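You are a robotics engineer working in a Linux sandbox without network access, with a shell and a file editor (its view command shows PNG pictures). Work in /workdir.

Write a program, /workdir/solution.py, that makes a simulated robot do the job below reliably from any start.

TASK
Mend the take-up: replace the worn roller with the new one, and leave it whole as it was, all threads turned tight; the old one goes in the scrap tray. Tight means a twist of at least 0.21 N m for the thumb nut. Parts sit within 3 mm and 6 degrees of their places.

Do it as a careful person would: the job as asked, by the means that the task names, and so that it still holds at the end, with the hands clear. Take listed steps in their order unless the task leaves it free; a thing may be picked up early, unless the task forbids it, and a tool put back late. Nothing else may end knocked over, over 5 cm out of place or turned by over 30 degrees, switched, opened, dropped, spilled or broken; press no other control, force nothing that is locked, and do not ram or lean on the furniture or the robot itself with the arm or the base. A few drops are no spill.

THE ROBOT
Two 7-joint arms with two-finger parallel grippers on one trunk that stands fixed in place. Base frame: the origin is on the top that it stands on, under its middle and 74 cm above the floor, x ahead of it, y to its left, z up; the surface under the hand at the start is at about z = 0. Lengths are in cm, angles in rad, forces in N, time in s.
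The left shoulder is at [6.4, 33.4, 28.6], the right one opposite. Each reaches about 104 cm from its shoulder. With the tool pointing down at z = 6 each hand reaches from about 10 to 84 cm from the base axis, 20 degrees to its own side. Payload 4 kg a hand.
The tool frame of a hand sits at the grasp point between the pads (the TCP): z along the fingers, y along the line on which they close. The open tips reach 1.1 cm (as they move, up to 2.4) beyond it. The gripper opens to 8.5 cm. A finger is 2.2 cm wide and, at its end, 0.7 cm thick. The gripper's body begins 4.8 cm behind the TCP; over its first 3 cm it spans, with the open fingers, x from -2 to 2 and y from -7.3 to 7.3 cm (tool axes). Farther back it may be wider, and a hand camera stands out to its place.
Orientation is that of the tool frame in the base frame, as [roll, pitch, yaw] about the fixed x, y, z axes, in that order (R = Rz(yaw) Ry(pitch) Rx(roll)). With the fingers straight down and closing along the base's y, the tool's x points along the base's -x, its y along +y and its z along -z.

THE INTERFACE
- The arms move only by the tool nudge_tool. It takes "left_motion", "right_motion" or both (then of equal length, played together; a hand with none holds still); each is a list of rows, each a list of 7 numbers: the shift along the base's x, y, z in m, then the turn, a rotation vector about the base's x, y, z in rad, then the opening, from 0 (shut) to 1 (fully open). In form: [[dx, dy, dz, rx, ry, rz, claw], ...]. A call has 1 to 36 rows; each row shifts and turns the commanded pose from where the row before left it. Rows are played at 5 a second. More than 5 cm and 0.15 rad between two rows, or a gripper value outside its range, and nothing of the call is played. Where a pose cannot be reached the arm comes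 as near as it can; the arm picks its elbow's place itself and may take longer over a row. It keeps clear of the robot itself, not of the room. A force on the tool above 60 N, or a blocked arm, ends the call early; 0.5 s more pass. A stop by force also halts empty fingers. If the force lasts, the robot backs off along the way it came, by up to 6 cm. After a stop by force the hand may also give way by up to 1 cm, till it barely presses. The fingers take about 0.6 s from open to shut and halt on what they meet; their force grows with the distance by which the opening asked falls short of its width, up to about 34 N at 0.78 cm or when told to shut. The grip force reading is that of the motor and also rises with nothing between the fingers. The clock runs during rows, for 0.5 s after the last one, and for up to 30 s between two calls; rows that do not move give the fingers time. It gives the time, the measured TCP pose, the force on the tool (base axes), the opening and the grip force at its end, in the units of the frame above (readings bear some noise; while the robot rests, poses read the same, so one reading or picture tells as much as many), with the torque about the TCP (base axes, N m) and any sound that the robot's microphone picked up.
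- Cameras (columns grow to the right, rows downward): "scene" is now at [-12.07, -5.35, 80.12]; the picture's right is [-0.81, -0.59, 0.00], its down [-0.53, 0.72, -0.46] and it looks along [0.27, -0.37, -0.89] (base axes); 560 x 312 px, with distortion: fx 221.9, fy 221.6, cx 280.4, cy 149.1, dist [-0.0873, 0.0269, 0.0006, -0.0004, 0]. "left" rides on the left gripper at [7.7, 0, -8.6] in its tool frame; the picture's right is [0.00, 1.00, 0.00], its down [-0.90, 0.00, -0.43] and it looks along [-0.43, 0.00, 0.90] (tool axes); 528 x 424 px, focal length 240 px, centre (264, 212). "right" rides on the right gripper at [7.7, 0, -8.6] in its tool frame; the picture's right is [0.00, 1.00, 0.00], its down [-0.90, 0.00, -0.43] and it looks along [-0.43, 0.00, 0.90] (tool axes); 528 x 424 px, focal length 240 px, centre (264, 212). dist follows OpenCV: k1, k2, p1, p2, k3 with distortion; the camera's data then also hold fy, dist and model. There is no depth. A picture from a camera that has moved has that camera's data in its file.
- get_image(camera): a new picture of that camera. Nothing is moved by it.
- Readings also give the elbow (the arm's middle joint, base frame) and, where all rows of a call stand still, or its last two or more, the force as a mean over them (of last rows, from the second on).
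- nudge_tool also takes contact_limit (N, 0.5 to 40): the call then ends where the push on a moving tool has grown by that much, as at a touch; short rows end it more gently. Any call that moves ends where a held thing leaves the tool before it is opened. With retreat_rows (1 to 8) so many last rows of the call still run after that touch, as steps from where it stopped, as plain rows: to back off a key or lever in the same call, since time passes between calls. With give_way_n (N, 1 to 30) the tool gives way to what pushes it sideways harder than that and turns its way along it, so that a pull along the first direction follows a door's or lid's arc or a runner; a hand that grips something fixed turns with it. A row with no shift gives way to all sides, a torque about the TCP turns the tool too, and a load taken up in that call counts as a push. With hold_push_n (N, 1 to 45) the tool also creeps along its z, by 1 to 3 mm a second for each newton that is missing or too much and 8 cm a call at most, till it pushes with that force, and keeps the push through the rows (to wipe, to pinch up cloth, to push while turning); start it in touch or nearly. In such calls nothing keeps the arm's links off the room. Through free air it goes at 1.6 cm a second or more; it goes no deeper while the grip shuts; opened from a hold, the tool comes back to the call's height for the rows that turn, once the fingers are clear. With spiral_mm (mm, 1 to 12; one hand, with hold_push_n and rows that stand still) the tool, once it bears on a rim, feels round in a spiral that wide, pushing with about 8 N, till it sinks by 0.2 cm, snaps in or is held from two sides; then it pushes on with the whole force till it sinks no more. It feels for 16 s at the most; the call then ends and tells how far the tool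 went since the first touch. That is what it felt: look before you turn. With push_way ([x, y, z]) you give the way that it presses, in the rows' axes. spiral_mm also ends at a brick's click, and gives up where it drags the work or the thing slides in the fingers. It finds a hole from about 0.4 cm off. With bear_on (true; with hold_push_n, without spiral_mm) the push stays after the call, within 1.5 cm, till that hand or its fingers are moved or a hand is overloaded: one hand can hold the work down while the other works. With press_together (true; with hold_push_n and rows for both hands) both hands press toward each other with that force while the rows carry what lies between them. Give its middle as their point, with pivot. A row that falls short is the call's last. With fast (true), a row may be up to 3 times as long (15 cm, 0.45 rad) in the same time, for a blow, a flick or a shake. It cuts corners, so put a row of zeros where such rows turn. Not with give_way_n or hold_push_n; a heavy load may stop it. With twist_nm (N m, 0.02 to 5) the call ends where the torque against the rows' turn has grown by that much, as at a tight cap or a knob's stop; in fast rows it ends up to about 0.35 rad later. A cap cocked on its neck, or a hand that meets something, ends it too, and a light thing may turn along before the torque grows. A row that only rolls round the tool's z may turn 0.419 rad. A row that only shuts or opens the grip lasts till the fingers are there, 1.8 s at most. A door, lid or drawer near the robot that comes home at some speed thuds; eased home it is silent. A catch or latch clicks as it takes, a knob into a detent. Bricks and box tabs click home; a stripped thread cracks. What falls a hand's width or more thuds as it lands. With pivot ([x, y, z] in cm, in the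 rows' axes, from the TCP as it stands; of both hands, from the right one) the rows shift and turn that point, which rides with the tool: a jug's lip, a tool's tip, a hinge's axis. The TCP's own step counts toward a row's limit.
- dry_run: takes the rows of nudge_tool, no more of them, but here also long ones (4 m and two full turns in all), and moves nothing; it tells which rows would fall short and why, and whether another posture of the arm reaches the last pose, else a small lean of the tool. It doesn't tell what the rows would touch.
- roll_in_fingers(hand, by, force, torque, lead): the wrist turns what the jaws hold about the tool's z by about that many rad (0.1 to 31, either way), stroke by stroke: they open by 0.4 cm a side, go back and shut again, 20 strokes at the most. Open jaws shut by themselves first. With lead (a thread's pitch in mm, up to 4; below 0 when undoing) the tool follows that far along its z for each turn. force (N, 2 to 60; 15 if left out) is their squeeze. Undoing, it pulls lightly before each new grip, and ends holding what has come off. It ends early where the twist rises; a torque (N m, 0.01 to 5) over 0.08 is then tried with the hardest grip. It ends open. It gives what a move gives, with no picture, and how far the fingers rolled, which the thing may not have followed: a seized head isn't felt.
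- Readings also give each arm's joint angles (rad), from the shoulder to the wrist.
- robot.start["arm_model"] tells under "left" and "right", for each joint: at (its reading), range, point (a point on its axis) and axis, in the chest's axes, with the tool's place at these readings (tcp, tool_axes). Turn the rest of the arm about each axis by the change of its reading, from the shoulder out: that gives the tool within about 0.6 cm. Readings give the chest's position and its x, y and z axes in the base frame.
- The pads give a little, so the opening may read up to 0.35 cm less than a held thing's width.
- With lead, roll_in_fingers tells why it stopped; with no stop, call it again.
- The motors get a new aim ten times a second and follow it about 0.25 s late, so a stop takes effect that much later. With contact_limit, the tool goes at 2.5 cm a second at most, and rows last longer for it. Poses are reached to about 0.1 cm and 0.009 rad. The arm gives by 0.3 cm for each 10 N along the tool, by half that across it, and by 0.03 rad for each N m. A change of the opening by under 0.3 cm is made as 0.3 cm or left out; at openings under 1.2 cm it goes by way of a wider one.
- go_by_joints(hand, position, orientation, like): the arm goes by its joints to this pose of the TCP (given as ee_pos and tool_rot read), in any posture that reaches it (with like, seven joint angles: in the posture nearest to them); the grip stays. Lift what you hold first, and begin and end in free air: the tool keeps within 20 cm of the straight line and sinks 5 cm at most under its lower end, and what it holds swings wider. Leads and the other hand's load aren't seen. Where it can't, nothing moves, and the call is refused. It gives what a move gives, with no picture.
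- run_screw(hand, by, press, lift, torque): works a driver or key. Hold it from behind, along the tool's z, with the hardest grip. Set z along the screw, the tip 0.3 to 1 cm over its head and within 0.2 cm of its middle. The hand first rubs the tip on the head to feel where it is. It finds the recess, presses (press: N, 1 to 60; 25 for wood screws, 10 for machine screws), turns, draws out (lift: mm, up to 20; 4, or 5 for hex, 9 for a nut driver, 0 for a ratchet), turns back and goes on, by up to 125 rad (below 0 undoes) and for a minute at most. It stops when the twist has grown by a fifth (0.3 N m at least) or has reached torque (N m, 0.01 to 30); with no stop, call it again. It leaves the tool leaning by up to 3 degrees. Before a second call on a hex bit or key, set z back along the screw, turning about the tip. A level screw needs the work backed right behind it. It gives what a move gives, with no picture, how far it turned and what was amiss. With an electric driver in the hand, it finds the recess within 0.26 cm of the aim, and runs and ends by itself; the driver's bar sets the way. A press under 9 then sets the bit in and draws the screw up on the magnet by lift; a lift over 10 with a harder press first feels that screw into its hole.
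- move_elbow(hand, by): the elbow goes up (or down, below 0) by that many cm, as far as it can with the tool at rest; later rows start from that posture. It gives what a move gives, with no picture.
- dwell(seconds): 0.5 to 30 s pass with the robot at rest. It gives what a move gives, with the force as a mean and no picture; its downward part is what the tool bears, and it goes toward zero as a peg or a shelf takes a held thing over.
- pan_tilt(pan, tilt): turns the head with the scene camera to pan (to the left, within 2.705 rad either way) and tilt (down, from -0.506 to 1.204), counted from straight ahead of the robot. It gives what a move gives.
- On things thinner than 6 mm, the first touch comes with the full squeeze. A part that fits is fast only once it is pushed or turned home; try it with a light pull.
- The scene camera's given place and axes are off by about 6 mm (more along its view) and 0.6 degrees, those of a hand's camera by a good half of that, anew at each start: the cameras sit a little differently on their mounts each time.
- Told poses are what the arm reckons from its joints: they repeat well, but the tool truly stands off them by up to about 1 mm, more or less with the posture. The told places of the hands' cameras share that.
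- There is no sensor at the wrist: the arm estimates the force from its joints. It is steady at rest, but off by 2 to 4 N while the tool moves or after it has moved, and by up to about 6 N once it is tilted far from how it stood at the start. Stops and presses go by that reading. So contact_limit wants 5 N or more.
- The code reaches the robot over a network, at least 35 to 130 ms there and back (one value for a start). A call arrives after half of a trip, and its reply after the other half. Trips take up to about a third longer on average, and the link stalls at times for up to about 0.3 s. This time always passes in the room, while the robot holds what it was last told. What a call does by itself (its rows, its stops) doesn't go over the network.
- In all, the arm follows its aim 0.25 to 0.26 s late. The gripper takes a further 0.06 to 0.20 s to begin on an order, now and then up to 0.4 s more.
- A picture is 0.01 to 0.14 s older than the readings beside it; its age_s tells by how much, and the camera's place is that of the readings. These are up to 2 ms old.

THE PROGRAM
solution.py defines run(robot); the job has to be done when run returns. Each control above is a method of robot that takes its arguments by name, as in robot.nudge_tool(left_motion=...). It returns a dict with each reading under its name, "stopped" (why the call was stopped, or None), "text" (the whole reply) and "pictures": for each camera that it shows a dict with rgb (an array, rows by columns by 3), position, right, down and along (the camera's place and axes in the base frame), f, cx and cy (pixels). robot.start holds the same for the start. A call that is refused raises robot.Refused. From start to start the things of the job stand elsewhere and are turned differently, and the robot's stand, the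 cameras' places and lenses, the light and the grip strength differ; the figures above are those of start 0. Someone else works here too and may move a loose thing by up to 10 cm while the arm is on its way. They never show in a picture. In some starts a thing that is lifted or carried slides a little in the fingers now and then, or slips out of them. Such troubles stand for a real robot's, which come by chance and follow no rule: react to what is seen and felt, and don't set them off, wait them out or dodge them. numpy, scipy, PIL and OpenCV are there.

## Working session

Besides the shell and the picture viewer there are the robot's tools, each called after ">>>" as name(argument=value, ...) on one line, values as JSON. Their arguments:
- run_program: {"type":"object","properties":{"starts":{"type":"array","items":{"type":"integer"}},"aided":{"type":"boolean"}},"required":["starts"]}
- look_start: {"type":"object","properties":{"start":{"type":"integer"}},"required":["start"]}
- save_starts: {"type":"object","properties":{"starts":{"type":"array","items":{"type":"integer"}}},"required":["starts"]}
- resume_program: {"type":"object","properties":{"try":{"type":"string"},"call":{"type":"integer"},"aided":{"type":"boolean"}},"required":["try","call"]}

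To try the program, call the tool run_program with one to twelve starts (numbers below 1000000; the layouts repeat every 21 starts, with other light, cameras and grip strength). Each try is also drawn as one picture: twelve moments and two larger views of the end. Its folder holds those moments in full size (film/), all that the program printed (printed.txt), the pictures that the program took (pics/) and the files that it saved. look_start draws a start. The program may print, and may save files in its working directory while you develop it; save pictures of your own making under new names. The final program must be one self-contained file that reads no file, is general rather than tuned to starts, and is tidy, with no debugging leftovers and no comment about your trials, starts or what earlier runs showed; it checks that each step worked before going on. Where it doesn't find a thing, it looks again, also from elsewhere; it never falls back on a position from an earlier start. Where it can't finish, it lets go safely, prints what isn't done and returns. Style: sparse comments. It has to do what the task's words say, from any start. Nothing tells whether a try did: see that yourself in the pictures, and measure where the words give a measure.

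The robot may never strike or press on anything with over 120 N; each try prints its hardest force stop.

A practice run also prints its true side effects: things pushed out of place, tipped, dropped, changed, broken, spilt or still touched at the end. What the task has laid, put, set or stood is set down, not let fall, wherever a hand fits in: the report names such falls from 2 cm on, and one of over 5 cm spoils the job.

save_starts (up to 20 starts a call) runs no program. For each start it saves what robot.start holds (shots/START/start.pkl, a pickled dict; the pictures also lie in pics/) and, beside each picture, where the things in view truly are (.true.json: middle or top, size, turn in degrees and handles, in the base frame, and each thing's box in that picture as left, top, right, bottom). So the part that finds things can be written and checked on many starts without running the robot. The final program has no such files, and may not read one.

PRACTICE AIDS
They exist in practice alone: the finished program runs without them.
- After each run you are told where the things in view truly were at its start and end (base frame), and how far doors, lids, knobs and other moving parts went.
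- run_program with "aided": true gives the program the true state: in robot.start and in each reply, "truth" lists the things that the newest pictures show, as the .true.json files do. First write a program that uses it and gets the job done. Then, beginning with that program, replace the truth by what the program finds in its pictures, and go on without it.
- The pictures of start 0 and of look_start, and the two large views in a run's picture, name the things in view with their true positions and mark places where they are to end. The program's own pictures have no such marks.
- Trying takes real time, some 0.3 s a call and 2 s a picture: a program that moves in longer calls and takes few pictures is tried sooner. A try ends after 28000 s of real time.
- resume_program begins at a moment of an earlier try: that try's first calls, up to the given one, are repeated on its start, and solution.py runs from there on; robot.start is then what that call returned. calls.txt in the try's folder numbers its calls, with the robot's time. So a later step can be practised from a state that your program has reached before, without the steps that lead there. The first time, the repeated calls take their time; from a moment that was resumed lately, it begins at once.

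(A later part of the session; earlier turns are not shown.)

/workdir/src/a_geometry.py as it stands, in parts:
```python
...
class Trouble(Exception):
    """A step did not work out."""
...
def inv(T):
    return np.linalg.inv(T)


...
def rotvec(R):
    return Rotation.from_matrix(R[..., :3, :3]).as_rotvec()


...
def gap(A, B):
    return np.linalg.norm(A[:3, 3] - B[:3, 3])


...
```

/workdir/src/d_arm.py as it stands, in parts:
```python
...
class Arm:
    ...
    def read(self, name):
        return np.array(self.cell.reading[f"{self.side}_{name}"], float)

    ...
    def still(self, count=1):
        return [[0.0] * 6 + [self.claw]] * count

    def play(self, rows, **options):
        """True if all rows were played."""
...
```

```bash
cd /workdir && ls -la . src dev runs && cat src/a_geometry.py src/b_models.py
```

```text
.:
total 56
drwxr-xr-x  8 agent agent  4096 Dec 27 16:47 .
drwxr-xr-x 22 root  root   4096 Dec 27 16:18 ..
drwxr-xr-x  2 agent agent  4096 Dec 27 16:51 dev
drwxr-xr-x  2 agent agent  4096 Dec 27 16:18 pics
drwxr-xr-x 14 agent agent  4096 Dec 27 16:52 runs
drwxr-xr-x 23 agent agent  4096 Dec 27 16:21 shots
-rw-r--r--  1 agent agent 24544 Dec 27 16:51 solution.py
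drwxr-xr-x  2 agent agent  4096 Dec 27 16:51 src
drwxr-xr-x  3 agent agent  4096 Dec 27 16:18 start0

dev:
total 68
drwxr-xr-x 2 agent agent 4096 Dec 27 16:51 .
drwxr-xr-x 8 agent agent 4096 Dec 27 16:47 ..
-rw-r--r-- 1 agent agent 3496 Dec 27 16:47 ba.py
-rw-r--r-- 1 agent agent  634 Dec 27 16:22 e1.py
-rw-r--r-- 1 agent agent 1145 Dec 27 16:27 e2.py
-rw-r--r-- 1 agent agent 1246 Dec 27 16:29 e3.py
-rw-r--r-- 1 agent agent  505 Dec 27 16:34 e4.py
-rw-r--r-- 1 agent agent 2223 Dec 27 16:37 e5.py
-rw-r--r-- 1 agent agent 1795 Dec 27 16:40 e6.py
-rw-r--r-- 1 agent agent 2506 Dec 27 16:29 lib0.py
-rw-r--r-- 1 agent agent 1069 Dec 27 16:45 meas.py
-rw-r--r-- 1 agent agent 1645 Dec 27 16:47 shapes_par.py
-rw-r--r-- 1 agent agent 1929 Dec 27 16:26 top.py
-rw-r--r-- 1 agent agent  875 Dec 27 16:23 up.py
-rw-r--r-- 1 agent agent 3668 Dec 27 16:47 vis0.py
-rw-r--r-- 1 agent agent 4225 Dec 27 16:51 x1.py

runs:
total 56
drwxr-xr-x 14 agent agent 4096 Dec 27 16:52 .
drwxr-xr-x  8 agent agent 4096 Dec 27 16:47 ..
drwxr-xr-x  3 agent agent 4096 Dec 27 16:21 002_start1
drwxr-xr-x  4 agent agent 4096 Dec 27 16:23 004_start0
drwxr-xr-x  4 agent agent 4096 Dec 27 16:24 005_start0
drwxr-xr-x  4 agent agent 4096 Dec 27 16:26 006_start0
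drwxr-xr-x  4 agent agent 4096 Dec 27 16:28 007_start0
drwxr-xr-x  4 agent agent 4096 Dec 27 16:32 008_start0
drwxr-xr-x  4 agent agent 4096 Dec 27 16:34 009_start0
drwxr-xr-x  4 agent agent 4096 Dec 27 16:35 010_start0
drwxr-xr-x  4 agent agent 4096 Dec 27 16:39 011_start0
drwxr-xr-x  4 agent agent 4096 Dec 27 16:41 012_start0
drwxr-xr-x  4 agent agent 4096 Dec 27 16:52 013_start1
drwxr-xr-x  4 agent agent 4096 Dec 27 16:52 013_start2

src:
total 36
drwxr-xr-x 2 agent agent  4096 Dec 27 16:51 .
drwxr-xr-x 8 agent agent  4096 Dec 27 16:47 ..
-rw-r--r-- 1 agent agent  5112 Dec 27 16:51 a_geometry.py
-rw-r--r-- 1 agent agent  4640 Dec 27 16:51 b_models.py
-rw-r--r-- 1 agent agent 10567 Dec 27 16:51 d_arm.py
"""Mend the take-up: swap its worn roller for the new one. Lengths are in cm."""
import functools
import itertools

import cv2
import numpy as np
from scipy.ndimage import map_coordinates
from scipy.spatial import ConvexHull
from scipy.spatial.transform import Rotation

UP = np.array([0.0, 0.0, 1.0])


class Trouble(Exception):
    """A step did not work out."""


# ---------------------------------------------------------------- poses and solids

def pose(at=(0, 0, 0), turn=(0, 0, 0)):
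    T = np.eye(4)
    T[:3, :3] = Rotation.from_rotvec(np.array(turn, float)).as_matrix()
    T[:3, 3] = at
    return T


def flat(x, y, z=0.0, yaw=0.0):
    return pose((x, y, z), (0, 0, yaw))


def inv(T):
    return np.linalg.inv(T)


def carry(T, points):
    return points @ T[:3, :3].T + T[:3, 3]


def heading(T):
    return np.arctan2(T[1, 0], T[0, 0])


def rotvec(R):
    return Rotation.from_matrix(R[..., :3, :3]).as_rotvec()


def wrap(angle, period=2 * np.pi):
    return (angle + period / 2) % period - period / 2


def unit(v):
    return v / np.maximum(np.linalg.norm(v, axis=-1, keepdims=True), 1e-9)


def gap(A, B):
    return np.linalg.norm(A[:3, 3] - B[:3, 3])


def raised(T, by):
    return pose(UP * by) @ T


class Solid:
    """A convex piece: its corners, face planes and edges."""

    def __init__(self, corners, colour=None, drawn=True):
        self.corners, self.colour = np.array(corners, float), colour
        hull = ConvexHull(self.corners)
        self.planes = np.unique(hull.equations.round(5) + 0.0, axis=0)
        self.edges = []
        for i, j in itertools.product(range(len(hull.simplices) if drawn else 0), range(3)):
            k = hull.neighbors[i, j]
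            n, m = hull.equations[i, :3], hull.equations[k, :3]
            if i < k and n @ m < 0.9999:
                a, b = self.corners[np.delete(hull.simplices[i], j)]
                self.edges.append((a, b, n, m))


def corners(x, y, z):
    return np.array(list(itertools.product(x, y, z)), float)


def box(x, y, z, colour=None, drawn=True):
    return Solid(corners(x, y, z), colour, drawn)


def ring(radius, count=24):
    a = np.arange(count) * 2 * np.pi / count
    return np.stack([np.cos(a), np.sin(a)], 1) * np.reshape(radius, (-1, 1))


def rod(axis, span, radius, colour=None, at=(0, 0, 0), drawn=True, sides=24):
    ends = [np.insert(ring(radius, sides), axis, s, axis=1) for s in span]
    return Solid(np.vstack(ends) + at, colour, drawn)


def limb(a, b, radius):
    ball = radius * unit(np.delete(corners(*[(-1, 0, 1)] * 3), 13, axis=0))
    return Solid(np.vstack([a + ball, b + ball]), drawn=False)


def loop(points, normal):
    """Edges of a closed outline that is drawn on a face."""
    return [(a, b, np.array(normal, float), None) for a, b in zip(points, np.roll(points, -1, 0))]


def circle(x, y, z, radius, side=1):
    return loop(np.insert(ring(radius, 16), 2, 0, axis=1) + (x, y, z), UP * side)


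class Shape:
    """Solids, with points along their edges for matching to pictures."""

    def __init__(self, solids, outlines=(), spacing=0.25):
        self.solids = solids
        points = np.vstack([s.corners for s in solids])
        self.low, self.high = points.min(0), points.max(0)
        rows = []
        for a, b, n, m in [e for s in solids for e in s.edges] + list(outlines):
            count = int(np.ceil(np.linalg.norm(b - a) / spacing))
            crease = m is None or n @ m < 0.8
            for t in (np.arange(count) + 0.5) / count:
                rows.append(np.r_[a + t * (b - a), unit(b - a), n, n if m is None else m, crease])
        self.rows = np.array(rows).reshape(-1, 13)

    def edges_from(self, eye):
        """Points and directions of the edges that face an eye at this place."""
        r = self.rows
        sight = unit(eye - r[:, :3])
        a, b = (sight * r[:, 6:9]).sum(1) > 0, (sight * r[:, 9:12]).sum(1) > 0
        keep = np.where(r[:, 12] > 0, a | b, a != b)
        return r[keep, :3], r[keep, 3:6]

    def depth(self, eye, points, shrink=0.0):
        """Where the sight lines to the points first meet each solid (1 is at the point)."""
        first = np.full((len(self.solids), len(points)), np.inf)
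        for row, s in zip(first, self.solids):
            start = s.planes[:, :3] @ eye + s.planes[:, 3] + shrink
            slope = (points - eye) @ s.planes[:, :3].T
            t = -start / np.where(np.abs(slope) < 1e-9, 1e-9, slope)
            enter = np.where(slope < 0, t, 0).max(1)
            hit = enter < np.where(slope >= 0, t, np.inf).min(1)
            row[hit] = enter[hit]
        return first

    def distance(self, points, within):
        """A lower bound of each point's distance, close where it is under `within`."""
        d = np.linalg.norm(np.maximum(np.maximum(self.low - points, points - self.high), 0), axis=-1)
        near = d < within
        if near.any():
            p = points[near]
            exact = np.min([(p @ s.planes[:, :3].T + s.planes[:, 3]).max(-1) for s in self.solids], 0)
            d[near] = np.where(d[near] > 0, np.maximum(d[near], exact), exact)
        return d


# ---------------------------------------------------------------- what things look like

STUD_X, STUD_TOP, POST_TOP, PITCH, THREAD = 7.5, 12.9, 10.1, 0.15, 0.85
CARD_LEAN, CARD_FOOT = np.radians(26.9), -9.65


def frame_shape():
    solids = [box((-10, 10), (-5.47, 5.47), (0, 1.57), "green")]
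    for s in (-1, 1):
        post = [corners((s * 6.6, s * 8.4), (-3, 3), (1.57, 9.1)),
                corners((s * 6.83, s * 8.4), (-3, 3), (POST_TOP,))]
        solids += [Solid(np.vstack(post), "green"),
                   rod(2, (POST_TOP, STUD_TOP - 0.05), 0.37, None, (s * STUD_X, 0, 0))]
        for t in (-1, 1):
            lip = [corners((s * 5.55, s * 6.6), (t * 2.15, t * 3), (1.57, 8.8)),
                   corners((s * 5.55, s * 6.6), (t * 2.45, t * 3), (9.75,))]
            solids.append(Solid(np.vstack(lip), "green"))
    return Shape(solids)


def roller_shape(colour):
    solids = [Solid(np.vstack([corners((s * 5.33, s * 6.55), (-2.11, 2.11), (-1.91, 1.91)),
                               corners((s * 5.33, s * 6.55), (-1.91, 1.91), (-2.11, 2.11))]), "cream")
              for s in (-1, 1)]
    if colour == "brown":
        solids += [rod(0, (s * 1.73, s * 4.95), 1.9, colour) for s in (-1, 1)]
        solids.append(rod(0, (-1.73, 1.73), 1.8, "cream"))
    else:
        solids.append(rod(0, (-4.95, 4.95), 1.9, colour))
    return Shape(solids)


def bar_shape():
    holes = [e for s in (-1, 1) for t in (-1, 1) for e in circle(s * STUD_X, 0, t * 0.6, 0.5, t)]
    return Shape([box((-9, 9), (-1.49, 1.49), (-0.6, 0.6), "yellow")], holes)


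def nut_shape():
    star = ring(1.57 - 0.09 * np.cos(np.arange(48) * np.pi / 3), 48)
    outlines = loop(np.insert(star, 2, 1.1, axis=1), UP) + loop(np.insert(star, 2, -0.4, axis=1), -UP)
    outlines += circle(0, 0, 1.1, 0.4) + circle(0, 0, -1.1, 0.4, -1)
    return Shape([rod(2, (-0.4, 1.1), 1.5, "dark", drawn=False), rod(2, (-1.1, -0.4), 0.8, "yellow")],
                 outlines, spacing=0.15)


def tray_shape():
    walls = [box((s * 9.2, s * 9.5), (-5.5, 5.5), (0, 2.8), "red") for s in (-1, 1)]
    walls += [box((-9.5, 9.5), (s * 5.2, s * 5.5), (0, 2.8), "red") for s in (-1, 1)]
    return Shape(walls + [box((-9.2, 9.2), (-5.2, 5.2), (0, 0.4), "red", drawn=False)])


def leaflet_shape():
    side = [(CARD_FOOT, 0), (CARD_FOOT + 26.5 * np.tan(CARD_LEAN), 26.5), (9.65, 0)]
    return Shape([Solid([(x, y, z) for x in (-21, 21) for y, z in side], drawn=False)])


def mast_shape():
    return Shape([rod(2, (0, 9), 5.2, at=(-1, 0, 0), drawn=False, sides=12),
                  box((-13, 8.4), (-3.2, 3.2), (8.8, 12.8), drawn=False),
                  limb(np.array([-1.5, 0, 12.6]), np.array([-15.5, 0, 73]), 2.6)])


def tip_reach(width):
    """How far the finger tips stand beyond the TCP at this opening."""
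    return 1.1 + 5.3 * (np.sqrt(1 - (width / 11.43 - 0.085) ** 2) - 0.752)


@functools.lru_cache(None)
def gripper_shape(width):
    w, tip = width / 2, tip_reach(width)
    palm = [corners((-1.6, 1.6), (-3.3, 3.3), (-5.2,)), np.insert(ring(3.9, 12), 2, -8.0, axis=1)]
    solids = [Solid(np.vstack(palm), drawn=False)]
    for s in (-1, 1):
        link = [(w + 0.1, tip - 3.9), (w + 1.3, tip - 3.0), (w + 3.2, tip - 4.3), (6.3, -8), (0.6, -8)]
        solids += [box((-1.15, 1.15), (s * w, s * (w + 1.2)), (tip - 3.9, tip), drawn=False),
                   Solid([(x, s * y, z) for x in (-1.95, 1.95) for y, z in link], drawn=False)]
    return Shape(solids)


def hand_balls(width):
    """The hand, its camera and the wrist as balls: x, y, z, radius in the tool frame."""
    w, tip = width / 2, tip_reach(width)
    balls = [(0, 0, -9, 4.0), (0, 0, -13, 4.5), (0, 0, -18, 4.6), (0, 0, -24, 4.8), (0, 0, -31, 5.5),
             (7.6, 0, -9.8, 1.7), (-4.2, 0, -8.8, 1.6), (-4.2, 0, -11, 1.6)]
    for s in (-1, 1):
        balls += [(x, s * (w + 0.4), tip - back, 0.4 + 0.1 * (back > 1))
                  for x in (-0.7, 0.7) for back in (0.4, 1.5, 2.6)]
        balls += [(0, s * (w + 1.7), tip - 4.9, 1.7), (0, s * 4.6, -7, 1.9)]
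    return np.array(balls)


class Thing:
    """A thing on the bench. Its pose T is in the base frame, or in the tool frame while held."""

    def __init__(self, name, shape, width=None):
        self.name, self.shape, self.width = name, shape, width
        self.rest = -shape.low[2]
        self.T = self.holder = None
        counts = np.ceil((shape.high - shape.low) / 2.5).astype(int) + 1
        self.bulk = corners(*[np.linspace(*span) for span in zip(shape.low, shape.high, counts)])

    @property
    def where(self):
        return self.T if self.holder is None else self.holder.tool @ self.T
```

```bash
cd /workdir && cat src/d_arm.py dev/x1.py dev/vis0.py
```

```text
# ---------------------------------------------------------------- moving an arm

DOWN = np.diag([1.0, -1.0, -1.0])
FULL_OPENING = 8.5


def tool_pose(at, yaw, pitch=0.0):
    """Fingers down and the camera toward yaw; pitch lifts the camera's side."""
    T = flat(*at, yaw)
    T[:3, :3] = T[:3, :3] @ DOWN
    return T @ pose(turn=(0, pitch, 0))


def to_state(T):
    """Place, turn about the vertical and lean: straight lines in these keep a load level."""
    R = T[:3, :3] @ DOWN
    x, y, z, w = Rotation.from_matrix(R).as_quat()
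    yaw = wrap(2 * np.arctan2(z, w))
    return np.r_[T[:3, 3], yaw, rotvec(flat(0, 0, 0, -yaw)[:3, :3] @ R)[:2]]


def to_poses(states):
    T = np.tile(np.eye(4), (len(states), 1, 1))
    turn = Rotation.from_rotvec(states[:, 3:4] * UP)
    lean = Rotation.from_rotvec(np.c_[states[:, 4:], np.zeros(len(states))])
    T[:, :3, :3], T[:, :3, 3] = (turn * lean).as_matrix() @ DOWN, states[:, :3]
    return T


def between(a, b, step, turn):
    d = b - a
    angle = abs(d[3]) + np.linalg.norm(d[4:])
    count = int(np.ceil(max(np.linalg.norm(d[:3]) / step, angle / turn, 1e-6)))
    return a + d * np.linspace(0, 1, count + 1)[1:, None]


class Arm:
    def __init__(self, cell, side):
        self.cell, self.side = cell, side
        model = cell.robot.start["arm_model"][side]
        joints = np.array(model["point"])
        self.shoulder = np.array([*joints[0, :2], joints[1, 2]]) + cell.reading["chest position"]
        self.upper, self.fore, self.wrist = np.linalg.norm(
            np.diff([joints[1], joints[3], joints[5], model["tcp"]], axis=0), axis=1)
        self.column = Shape([rod(2, (0, 16), 4.9, at=self.shoulder * (1, 1, 0), drawn=False, sides=12),
                             limb(self.shoulder - 10 * UP, self.shoulder, 5.5)])
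        self.claw = float(np.clip(self.width / FULL_OPENING, 0, 1))
        self.load = None
        self.camera_fix = np.eye(4)

    def read(self, name):
        return np.array(self.cell.reading[f"{self.side}_{name}"], float)

    @property
    def tool(self):
        return pose(self.read("ee_pos"), Rotation.from_euler("xyz", self.read("tool_rot")).as_rotvec())

    @property
    def width(self):
        return float(self.read("gripper_width"))

    def body(self):
        T, elbow = self.tool, self.read("elbow")
        wrist = carry(T, -self.wrist * UP)
        return Shape([limb(self.shoulder, elbow, 5.8), limb(elbow, wrist, 5.5),
                      limb(wrist, carry(T, -11 * UP), 5.0), limb(*carry(T, corners((0,), (-3.5, 3.5), (-3,))), 4.5),
                      limb(*carry(T, corners((3, 7.6), (0,), (-9.8,))), 2.0)])

    # ---- what the arm can do, reckoned for its elbow-up posture

    def posture(self, T):
        """Elbow, wrist and the slack (about cm) to the nearest joint limit, for each pose."""
        x, z = T[:, :3, 0], T[:, :3, 2]
        wrist = T[:, :3, 3] - self.wrist * z
        span = np.linalg.norm(wrist - self.shoulder, axis=1)
        along = unit(wrist - self.shoulder)
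        side = unit(np.cross(UP, along))
        foot = np.clip((span ** 2 + self.upper ** 2 - self.fore ** 2) / (2 * span), -self.upper, self.upper)
        elbow = (self.shoulder + along * foot[:, None]
                 + np.cross(along, side) * np.sqrt(self.upper ** 2 - foot ** 2)[:, None])
        fore = unit(wrist - elbow)
        hinge = unit(np.cross(fore, z))
        bend = np.arccos(np.clip((fore * z).sum(1), -1, 1))
        roll = np.arctan2((x * hinge).sum(1), (x * np.cross(z, hinge)).sum(1))
        swing = np.arctan2(along[:, 1], along[:, 0])
        slack = np.min([span - 25.2, self.upper + self.fore - 1.2 - span, 20 * (1.95 - bend), 20 * (bend - 0.2),
                        20 * (2.9 - np.abs(roll)), 20 * (2.9 - np.abs(swing)), 20 * (hinge * side).sum(1),
                        np.linalg.norm((wrist - self.shoulder)[:, :2], axis=1) - 15], 0)
        return elbow, wrist, slack

    def clearance(self, T, obstacles, width, load=None, table=True):
        """The least distance (up to 5) from hand, forearm and load to anything, for each pose."""
        balls = hand_balls(width)
        if load is not None:
            balls = np.vstack([balls, np.c_[load, np.zeros(len(load))]])
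        points = np.einsum("nij,mj->nmi", T[:, :3, :3], balls[:, :3]) + T[:, None, :3, 3]
        elbow, wrist, _ = self.posture(T)
        forearm = wrist[:, None] + (elbow - wrist)[:, None] * np.linspace(0.2, 1, 5)[:, None]
        points, radii = np.concatenate([points, forearm], 1), np.r_[balls[:, 3], [5.0] * 5]
        least = np.minimum((points[..., 2] - radii).min(1), 5) if table else np.full(len(T), 5.0)
        for shape, place in obstacles:
            least = np.minimum(least, (shape.distance(carry(inv(place), points), radii + 5) - radii).min(1))
        return least

    def own_load(self):
        return None if self.load is None else carry(self.load.T, self.load.bulk)

    # ---- playing rows

    def rows(self, poses, claw=None):
        """Rows through these poses from the first on, without piling up rounding errors."""
        poses = np.array(poses)
        shifts = np.diff((poses[:, :3, 3] - poses[0, :3, 3]).round(2), axis=0) / 100
        turns = rotvec(poses[1:, :3, :3] @ poses[:-1, :3, :3].transpose(0, 2, 1))
        return np.c_[shifts, turns, np.full(len(shifts), self.claw if claw is None else claw)].tolist()

    def still(self, count=1):
        return [[0.0] * 6 + [self.claw]] * count

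    def play(self, rows, **options):
        """True if all rows were played."""
        for i in range(0, len(rows), 36):
            reply = self.cell.call("nudge_tool", **{f"{self.side}_motion": rows[i:i + 36]}, **options)
            self.claw = rows[i:i + 36][-1][6]
            if reply["stopped"] or "out of reach" in reply["text"]:
                return False
        return True

    def set_opening(self, width):
        self.claw = float(np.clip(width / FULL_OPENING, 0, 1))
        self.play(self.still())

    def line(self, goal, step=2.0, start=None):
        a, b = to_state(self.tool if start is None else start), to_state(goal)
        b[3] = a[3] + wrap(b[3] - a[3])
        return self.rows(to_poses(np.vstack([a, between(a, b, step, 0.12)])))

    def slide(self, goal, step=2.0, **options):
        return self.play(self.line(goal, step), **options)

    def settle(self, goal, within=0.04, arm=2.0):
        """Work the tool onto a pose; `arm` is how far from the TCP the error counts."""
        for _ in range(6):
            T = self.tool
            off = np.linalg.norm((goal[:3, 3] - T[:3, 3]) * (1, 1, 0.3))
            if off < within and arm * np.linalg.norm(rotvec(inv(T) @ goal)) < within:
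                return
            self.play(self.line(goal, 1.0) + self.still())

    # ---- routes

    def routes(self, goal):
        """Clear routes to a pose as lists of states, the short and low ones first."""
        a, b = to_state(self.tool), to_state(goal)
        obstacles, load = self.cell.obstacles(self), self.own_load()
        width = max(self.width, self.claw * FULL_OPENING)

        def measure(states):
            T = to_poses(states)
            return np.stack([self.clearance(T, obstacles, width, load), self.posture(T)[2]])

        ends = np.stack([a, b])
        at_ends = measure(ends)

        @functools.lru_cache(None)
        def clear(p, q):
            states = between(np.array(p), np.array(q), 1.5, 0.1)
            away = np.linalg.norm(states[:, None, :3] - ends[:, :3], axis=2)
            allowed = (at_ends[:, None] - 0.2 + 0.1 * away).min(2)
            return (measure(states) >= np.minimum([[margin], [0.0]], allowed)).all()

        rng, paths = np.random.default_rng(0), []
        for turns in (-1, 0, 1):
            end = b + 2 * np.pi * turns * np.eye(6)[3]
            if abs(end[3] - a[3]) > 2.6 * np.pi:
                continue
            paths.append([a, end])
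            for z in [max(a[2], b[2]) + dz for dz in (0, 3, 6, 10, 14, 19, 25, 32) if max(a[2], b[2]) + dz < 50]:
                up, over = np.r_[a[:2], z, a[3:]], np.r_[end[:2], z, end[3:]]
                paths.append([a, up, over, end])
                for _ in range(70):
                    via = up + (over - up) * rng.uniform(0, 1)
                    via[:2] += rng.normal(0, 11, 2)
                    first, last = via.copy(), via.copy()
                    if rng.random() < 0.5:
                        first[3:], last[3:] = a[3:], end[3:]
                    paths.append([a, up, first, last, over, end])

        def cost(path):
            d = np.diff(path, axis=0)
            return (np.linalg.norm(d[:, :3] * (1, 1, 1.5), axis=1) + 4 * np.abs(d[:, 3])).sum() + 3 * len(path)

        paths.sort(key=cost)
        for margin in (2.0, 1.0):
            clear.cache_clear()
            for path in paths:
                if all(clear(tuple(p), tuple(q)) for p, q in zip(path, path[1:])):
                    yield [p for i, p in enumerate(path) if i == 0 or np.abs(p - path[i - 1]).max() > 1e-3]

    def reaches(self, states):
        """Ask the robot whether the arm can go through these states."""
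        fine = [states[:1]] + [between(p, q, 15, 0.7) for p, q in zip(states, states[1:])]
        rows = self.rows(to_poses(np.vstack(fine)))
        try:
            return "every row is in reach" in self.cell.robot.dry_run(**{f"{self.side}_motion": rows})["text"]
        except self.cell.robot.Refused:
            return False

    def go(self, goal, then=None):
        """Go to a pose round all obstacles; False, unmoved, if it or `then` is out of reach."""
        if gap(self.tool, goal) < 0.3 and np.linalg.norm(rotvec(inv(self.tool) @ goal)) < 0.02:
            return True
        for path in itertools.islice(self.routes(goal), 6):
            check = list(path)
            if then is not None:
                check.append(to_state(then))
                check[-1][3] = path[-1][3] + wrap(check[-1][3] - path[-1][3])
            if not self.reaches(check):
                continue
            states = [path[0]]
            for p, q in zip(path, path[1:]):
                leg = between(p, q, 3.0 if self.load else 4.0, 0.14)
                before = leg[-2] if len(leg) > 1 else p
                states += [*leg[:-1], 0.3 * before + 0.7 * q, q, q]
            self.play(self.rows(to_poses(np.array(states))))
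            if gap(self.tool, goal) > 1.0 or np.linalg.norm(rotvec(inv(self.tool) @ goal)) > 0.06:
                raise Trouble(f"the {self.side} arm was stopped on its way")
            return True
        return False

class Cell:
    def __init__(s,robot):
        s.robot=robot; s.reading=robot.start
        s.arms={k:Arm(s,k) for k in('left','right')}
        s.mast=mast_shape()
        s.things={n:Thing(n,sh) for n,sh in [('take-up frame',frame_shape()),('new roller',roller_shape('blue')),('scrap tray',tray_shape()),('take-up leaflet',leaflet_shape()),('bridge bar',bar_shape())]}
        s.seen={}; s.upd(robot.start)
    def upd(s,r):
        for t in r.get('truth',[]):
            n=t['name']; c=t.get('centre',t.get('top'))
            key=(n,'centre' in t)
            if n!='thumb nut':
                o=s.seen.get(key)
                if o and (np.abs(np.array(o[0])-c).max()>0.25 or abs(o[1]-t['yaw'])>2): print('   MOVED',s.reading['time_s'],n,o,'->',c,t['yaw'],t.get('tilt'))
                s.seen[key]=(c,t['yaw'])
            if n in s.things and s.things[n].holder is None:
                s.things[n].T=flat(c[0],c[1],c[2] if n in('new roller','bridge bar') else 0,np.radians(t['yaw']))
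    def call(s,name,**k):
        r=s.reading=getattr(s.robot,name)(**k)
        if r['stopped'] or 'out of reach' in r['text']: print('   STOP',r['time_s'],r['stopped'],[l for l in r['text'].split('\n') if 'out of reach' in l])
        extra=[l for l in r['text'].split('\n') if not l.startswith(('left','right','chest','head','time_s','stopped'))]
        if extra: print('   X',r['time_s'],extra)
        return r
    def obstacles(s,arm,skip=()):
        I=np.eye(4)
        return [(s.mast,I)]+[(a.column,I) for a in s.arms.values()]+[(a.body(),I) for a in s.arms.values() if a is not arm]+[(t.shape,t.T) for t in s.things.values() if t.T is not None and t.holder is None and t not in skip]
    def pic(s,c): s.upd(s.robot.get_image(camera=c))

def run(robot):
    c=Cell(robot); R=c.arms['right']; L=c.arms['left']; new=c.things['new roller']; F=c.things['take-up frame']
    if new.T is None: print('no roller'); return
    for cyc in range(3):
        obs=c.obstacles(R,[new]); opts=[]
        for flip in (0,np.pi):
            for lean in np.radians([0,-12,12,-24,24,-35,35]):
                for pitch in np.radians([0,-12,12,-24,24,-35,35]):
                    G=pose(turn=(lean,0,0))@tool_pose((0,0,0),flip,pitch)@pose((0,0,-1.3))
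                    T=(new.T@G); Ts=np.array([T,T@pose((0,0,-8))])
                    if R.posture(Ts)[2].min()>0 and R.clearance(Ts,obs,6.5,table=False).min()>0.5 and R.clearance(Ts,[],6.5).min()>0.15 and R.clearance(Ts,[],3.8).min()>0.15: opts.append((abs(lean)+abs(pitch),lean,pitch,G))
        opts.sort(key=lambda o:o[0])
        for _,lean,pitch,G in opts[:5]:
            if R.go(new.T@G@pose((0,0,-8)),new.T@G): break
            print('no go')
        else: print('NO GRASP',len(opts)); return
        T0=new.T; c.pic('right')
        if gap(T0,new.T)>0.3: continue
        print('grasp',np.degrees([lean,pitch]).round(),R.read('joint angles'),'pred elbow',R.posture(R.tool[None])[0].round(),R.read('elbow'))
        R.set_opening(6.5); R.slide(new.T@G,0.5,contact_limit=8); R.set_opening(0)
        print('width',R.width,R.read('gripper_force'))
        if R.width<3: R.set_opening(8.5); R.slide(raised(R.tool,8)); c.pic('right'); continue
        P=R.tool; new.holder=R; R.load=new; new.T=inv(P)@new.T
        for dz in (3,10,3,10,1):
            R.slide(pose((0,0,dz))@P,1.0); r=robot.get_image(camera='right') if dz!=3 else {'truth':[]}
            for t in r['truth']:
                if t['name']=='new roller': print('  dz',dz,R.width,(carry(inv(R.tool),np.array(t['centre']))-new.T[:3,3]).round(1),t['yaw'],t['tilt'])
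            if R.width<3: break
        if R.width>3: R.slide(raised(P,-0.2),0.2,contact_limit=6)
        R.set_opening(6.5); new.T=P@new.T; new.holder=R.load=None
        R.slide(R.tool@pose((0,0,-8))); c.pic('right')
        R.go(tool_pose((37,-55,38),-0.6))
        if cyc==0:
            W=L if F.T[1,3]<0 else R
            ok=W.go(tool_pose(F.T[:3,3]+18*UP,heading(F.T))) or W.go(tool_pose(F.T[:3,3]+18*UP,heading(F.T)+np.pi)); c.pic(W.side)
            print('frame',ok,W.read('joint angles'),'pred elbow',W.posture(W.tool[None])[0].round(),W.read('elbow'))
            W.go(tool_pose((42,16*np.sign(W.shoulder[1]),38),0))
    c.pic('scene')
exec(open('/workdir/src/a_geometry.py').read())
import functools, json
def tip_reach(width):
    return 1.1 + 5.3 * (np.sqrt(1 - (width / 11.43 - 0.085) ** 2) - 0.752)

@functools.lru_cache(None)
def gripper(width):
    w, tip = width / 2, tip_reach(width)
    solids = [Solid(np.vstack([corners((-1.6, 1.6), (-3.3, 3.3), (-5.2,)), np.insert(ring(3.9, 12), 2, -8.0, axis=1)]), drawn=False)]
    for s in (-1, 1):
        solids.append(box((-1.15, 1.15), (s * w, s * (w + 1.3)), (tip - 3.9, tip), drawn=False))
        side = [(w + 0.1, tip - 3.9), (w + 1.3, tip - 3.0), (w + 3.2, tip - 4.3), (6.3, -8), (0.6, -8)]
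        solids.append(Solid([(x, s * y, z) for x in (-1.95, 1.95) for y, z in side], drawn=False))
    return Shape(solids)

MOUNT=np.eye(4); MOUNT[:3,:3]=np.array([[0,1,0],[-0.9026,0,-0.4305],[-0.4305,0,0.9026]]).T; MOUNT[:3,3]=[7.7,0,-8.6]

class Shot:
    def __init__(s,rgb,d,width):
        s.rgb=rgb; s.f=d['f']; s.c=np.array([d['cx'],d['cy']])-0.5
        s.told=np.eye(4); s.told[:3,:3]=Rotation.from_matrix(np.array([d['right'],d['down'],d['along']]).T).as_matrix(); s.told[:3,3]=d['position']
        s.tool=s.told@inv(MOUNT); s.width=width; s.fix=np.eye(4)
        s.img=cv2.GaussianBlur(np.sqrt(rgb.astype(np.float32)/255+0.02),(0,0),0.7)
    @property
    def cam(s): return s.told@s.fix
    def project(s,X):
        c=carry(inv(s.cam),X); return c[:,:2]/np.maximum(c[:,2:],0.5)*s.f+s.c, c
    def edges(s,shape,T,others):
        eye=s.cam[:3,3]
        P,D=shape.edges_from(carry(inv(T),eye)); P=carry(T,P); D=D@T[:3,:3].T
        uv,c=s.project(P); H,W=s.rgb.shape[:2]
        ok=(c[:,2]>2)&(uv>4).all(1)&(uv<[W-5,H-5]).all(1)
        P,D=P[ok],D[ok]; ok=np.ones(len(P),bool)
        for sh,To,shrink in [(shape,T,0.03)]+[(a,b,-0.03) for a,b in others]+[(gripper(round(s.width,1)),s.tool,-0.08)]:
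            Ti=inv(To); d=sh.depth(carry(Ti,eye),carry(Ti,P),shrink).min(0)
            ok&=d>1-(0.12/np.linalg.norm(P-eye,axis=1) if shrink>0 else 0.25/np.linalg.norm(P-eye,axis=1))
        P,D=P[ok],D[ok]; uv,c=s.project(P); t=s.project(P+0.01*D)[0]-uv
        ok=np.linalg.norm(t,axis=1)>0.0025*s.f/c[:,2]
        t=unit(t[ok]); return P[ok],uv[ok],np.stack([-t[:,1],t[:,0]],1)
    def search(s,uv,n,reach):
        k=np.arange(-reach-1,reach+1.01,0.5); t=np.stack([n[:,1],-n[:,0]],1)
        prof=0
        for a in (-1,0,1):
            q=(uv[:,None]+k[None,:,None]*n[:,None]+a*t[:,None]).astype(np.float32)
            prof=prof+cv2.remap(s.img,q[...,0],q[...,1],cv2.INTER_CUBIC,borderMode=cv2.BORDER_REPLICATE)/3
        g=np.linalg.norm(prof[:,2:]-prof[:,:-2],axis=2); k=k[1:-1]
        l,m,r=g[:,:-2],g[:,1:-1],g[:,2:]; k=k[1:-1]
        sc=np.where((m>=l)&(m>r),np.minimum(m,0.12)*np.exp(-0.5*(k/(0.6*reach))**2),0)
        i=sc.argmax(1); j=np.arange(len(i))
        off=k[i]+0.25*(l-r)[j,i]/np.minimum((l-2*m+r)[j,i],-1e-6)
        return off,np.where(sc[j,i]>0,m[j,i],0)

def load(path,width):
    return Shot(cv2.imread(path)[...,::-1].copy(),json.load(open(path[:-3]+'json')),width)
def overlay(shot,items,sc=3,grip=True):
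    im=cv2.resize(shot.rgb[...,::-1].copy(),None,fx=sc,fy=sc,interpolation=cv2.INTER_CUBIC)
    for k,(sh,T) in enumerate(items):
        P,uv,n=shot.edges(sh,T,items[:k]+items[k+1:])
        for q in uv: cv2.circle(im,tuple(np.round(((q+0.5)*sc-0.5)*16).astype(int)),14,[(0,0,255),(255,0,0),(255,0,255),(0,255,255),(255,255,0),(255,255,0)][k%6],-1,cv2.LINE_AA,4)
    if grip:
        for so in gripper(round(shot.width,1)).solids:
            uv=shot.project(carry(shot.tool,so.corners))[0]
            cv2.polylines(im,[cv2.convexHull(((uv+0.5)*sc).astype(np.int32))],True,(0,255,0),1)
    return im
```

View /workdir/start0/pics/000_scene.png

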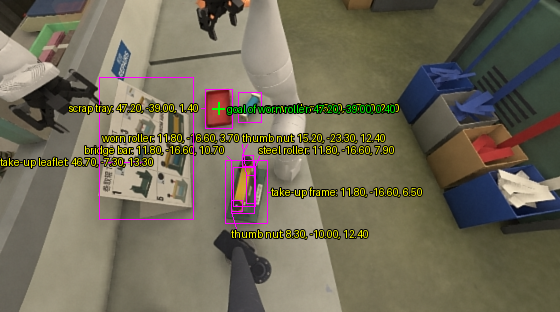

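```bash
cd /workdir && cat runs/013_start1/printed.txt | tail -30; echo ------; cat runs/013_start2/printed.txt | tail -40; tail -8 runs/013_start1/calls.txt | cut -c1-400; cat dev/up.py dev/top.py
```

```text
grasp [0. 0.] [ 0.168  0.284  0.541  2.337 -0.278  0.578 -0.335] pred elbow [[ 17. -36.  69.]] [ 18.1 -31.6  68.9]
width 3.75 44.1
  dz 10 3.75 [0.  0.1 0. ] -53.0 0
  dz 10 3.75 [-0.1  0.   0. ] -53.0 0
  dz 1 3.75 [-0.1  0.  -0.1] -53.0 0
   STOP 23.0 stopped in row 7 (right hand): the force on the tool changed by as much as was asked; the commanded pose now lies on the row's line, as far along as the tool got []
frame True [ 1.737  0.541  0.351  1.581 -0.202  1.058 -0.284] pred elbow [[ 7. 12. 65.]] [ 2.91 11.41 64.51]
Traceback (most recent call last):
  File "solution.py", line 557, in run
    W.go(tool_pose((42,16*np.sign(W.shoulder[1]),38),0))
    ~~~~^^^^^^^^^^^^^^^^^^^^^^^^^^^^^^^^^^^^^^^^^^^^^^^^
  File "solution.py", line 489, in go
    raise Trouble(f"the {self.side} arm was stopped on its way")
<run_path>.Trouble: the left arm was stopped on its way
------
grasp [  0. -24.] [ 0.433 -1.323  1.393  2.316  0.857  1.599 -1.403] pred elbow [[  2. -49.  67.]] [-30.38 -51.01  39.52]
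width 3.81 41.2
  dz 10 3.81 [-0.   0.1  0. ] -102.0 0
  dz 10 3.81 [ 0. -0.  0.] -102.0 0
  dz 1 3.81 [ 0.  0. -0.] -102.0 0
   STOP 22.8 stopped in row 7 (right hand): the force on the tool changed by as much as was asked; the commanded pose now lies on the row's line, as far along as the tool got []
frame True [ 1.569  0.408  0.279  1.794 -0.136  0.96   0.061] pred elbow [[ 9. 17. 67.]] [ 6.58 16.1  67.08]
grasp [  0. -24.] [ 0.41  -1.18   1.517  2.313  0.833  1.468 -1.265] pred elbow [[  2. -49.  67.]] [-29.   -49.51  45.2 ]
width 3.81 41.4
  dz 10 3.81 [ 0. -0. -0.] -102.0 0
  dz 10 3.81 [-0. -0.  0.] -102.0 0
  dz 1 3.81 [ 0.  0. -0.] -102.0 0
   STOP 58.2 stopped in row 6 (right hand): the force on the tool changed by as much as was asked; the commanded pose now lies on the row's line, as far along as the tool got []
grasp [  0. -24.] [ 0.405 -1.164  1.531  2.314  0.829  1.449 -1.25 ] pred elbow [[  2. -49.  67.]] [-28.8  -49.19  45.79]
width 3.81 42.0
  dz 10 3.81 [-0.1 -0.1  0. ] -102.0 0
  dz 10 3.81 [ 0.  -0.1 -0. ] -102.0 0
  dz 1 3.81 [-0.  -0.1  0. ] -102.0 0
   STOP 86.7 stopped in row 7 (right hand): the force on the tool changed by as much as was asked; the commanded pose now lies on the row's line, as far along as the tool got []
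18 25.4 s get_image
19 25.4 s dry_run
20 28.0 s nudge_tool
21 28.1 s dry_run
22 33.2 s nudge_tool
23 33.3 s get_image
24 33.4 s dry_run
25 36.9 s nudge_tool
import sys,cv2,numpy as np
# usage: up.py out scale [x0,y0,x1,y1] [rot] files...
a=sys.argv[1:]
out=a.pop(0); sc=float(a.pop(0)); box=None; rot=False; cols=2
while not a[0].endswith('.png'):
    t=a.pop(0)
    if t=='rot': rot=True
    elif t.startswith('c'): cols=int(t[1:])
    else: box=[int(v) for v in t.split(',')]
ims=[]
for f in a:
    im=cv2.imread(f)
    if box: im=im[box[1]:box[3],box[0]:box[2]]
    if rot: im=im[::-1,::-1]
    im=cv2.resize(im,None,fx=sc,fy=sc,interpolation=cv2.INTER_CUBIC)
    cv2.putText(im,'/'.join(f.split('/')[-3::2])[-34:],(3,14),0,0.45,(255,255,0),1)
    ims.append(im)
cols=min(cols,len(ims))
H=max(i.shape[0] for i in ims); W=max(i.shape[1] for i in ims)
M=np.zeros((H*((len(ims)+cols-1)//cols),W*cols,3),np.uint8)
for k,i in enumerate(ims): M[H*(k//cols):H*(k//cols)+i.shape[0],W*(k%cols):W*(k%cols)+i.shape[1]]=i
cv2.imwrite(out,M)
import pickle,json,cv2,numpy as np,sys
def proj(p,P):
    d=P-p['position']; x=d@p['right']; y=d@p['down']; z=d@p['along']
    z=np.maximum(z,1e-3); x=x/z;y=y/z
    if 'dist' in p:
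        k1,k2,p1,p2,k3=p['dist']; r=x*x+y*y; g=1+k1*r+k2*r*r+k3*r**3
        x,y=x*g+2*p1*x*y+p2*(r+2*x*x), y*g+p1*(r+2*y*y)+2*p2*x*y
    return np.stack([p['cx']+p['f']*x,p['cy']+p.get('fy',p['f'])*y],-1)
def rect(p,s=4,X=(-35,75),Y=(-75,50),z=0):
    xs=np.arange(X[1],X[0],-1/s); ys=np.arange(Y[1],Y[0],-1/s)
    P=np.stack([*np.meshgrid(xs,ys,indexing='ij'),np.full((len(xs),len(ys)),z)],-1)
    uv=proj(p,P).astype(np.float32)
    return cv2.remap(p['rgb'],uv[...,0],uv[...,1],cv2.INTER_LINEAR)
if __name__=='__main__':
    ims=[]
    for st in map(int,sys.argv[1:]):
        d=pickle.load(open(f'shots/{st}/start.pkl','rb'))
        im=rect(d['pictures']['scene'])[...,::-1].copy()
        px=lambda x,y:(int((50-y)*4),int((75-x)*4))
        for g in range(-70,80,10):
            for h in range(-70,80,10): cv2.circle(im,px(g,h),1,(255,255,0),-1)
        cv2.circle(im,px(0,0),4,(0,0,255),1)
        for y in (33,-33):
            cv2.circle(im,px(6,y),24*4,(0,0,255),1); cv2.circle(im,px(6,y),70*4,(0,255,0),1); cv2.circle(im,px(6,y),18,(0,0,255),1)
        for o in json.load(open(f'shots/{st}/pics/000_scene.true.json'))['things']:
            if o['name'] in('take-up frame','take-up leaflet','new roller','scrap tray'):
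                c=np.array(o.get('centre',o.get('top'))[:2]); a=np.radians(o['yaw']); u=np.array([np.cos(a),np.sin(a)])*o['size'][0]/2; v=np.array([-np.sin(a),np.cos(a)])*o['size'][1]/2
                cv2.polylines(im,[np.array([px(*q) for q in (c+u+v,c+u-v,c-u-v,c-u+v)])],True,(255,0,255),1)
        cv2.putText(im,str(st),(5,20),0,0.7,(255,255,255),2)
        ims.append(im)
    while len(ims)%3: ims.append(ims[0]*0)
    cv2.imwrite('/tmp/a.png',np.vstack([np.hstack(ims[i:i+3]) for i in range(0,len(ims),3)]))
```

```bash
cd /workdir && python3 - <<'E'
s=open('src/d_arm.py').read()
s=s.replace('''            if gap(self.tool, goal) > 1.0 or np.linalg.norm(rotvec(inv(self.tool) @ goal)) > 0.06:
                raise Trouble(f"the {self.side} arm was stopped on its way")
''','''            if gap(self.tool, goal) > 0.3 or np.linalg.norm(rotvec(inv(self.tool) @ goal)) > 0.02:
                print("OFF", self.side, gap(self.tool, goal), rotvec(inv(self.tool) @ goal), self.read("joint angles"), self.read("elbow"))
                self.play(self.still(2))
                print("OFF2", self.side, gap(self.tool, goal), rotvec(inv(self.tool) @ goal), self.read("joint angles"))
''')
open('src/d_arm.py','w').write(s)
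E
cat src/a_geometry.py src/b_models.py src/d_arm.py dev/x1.py > solution.py
```

```text
(no output)
```

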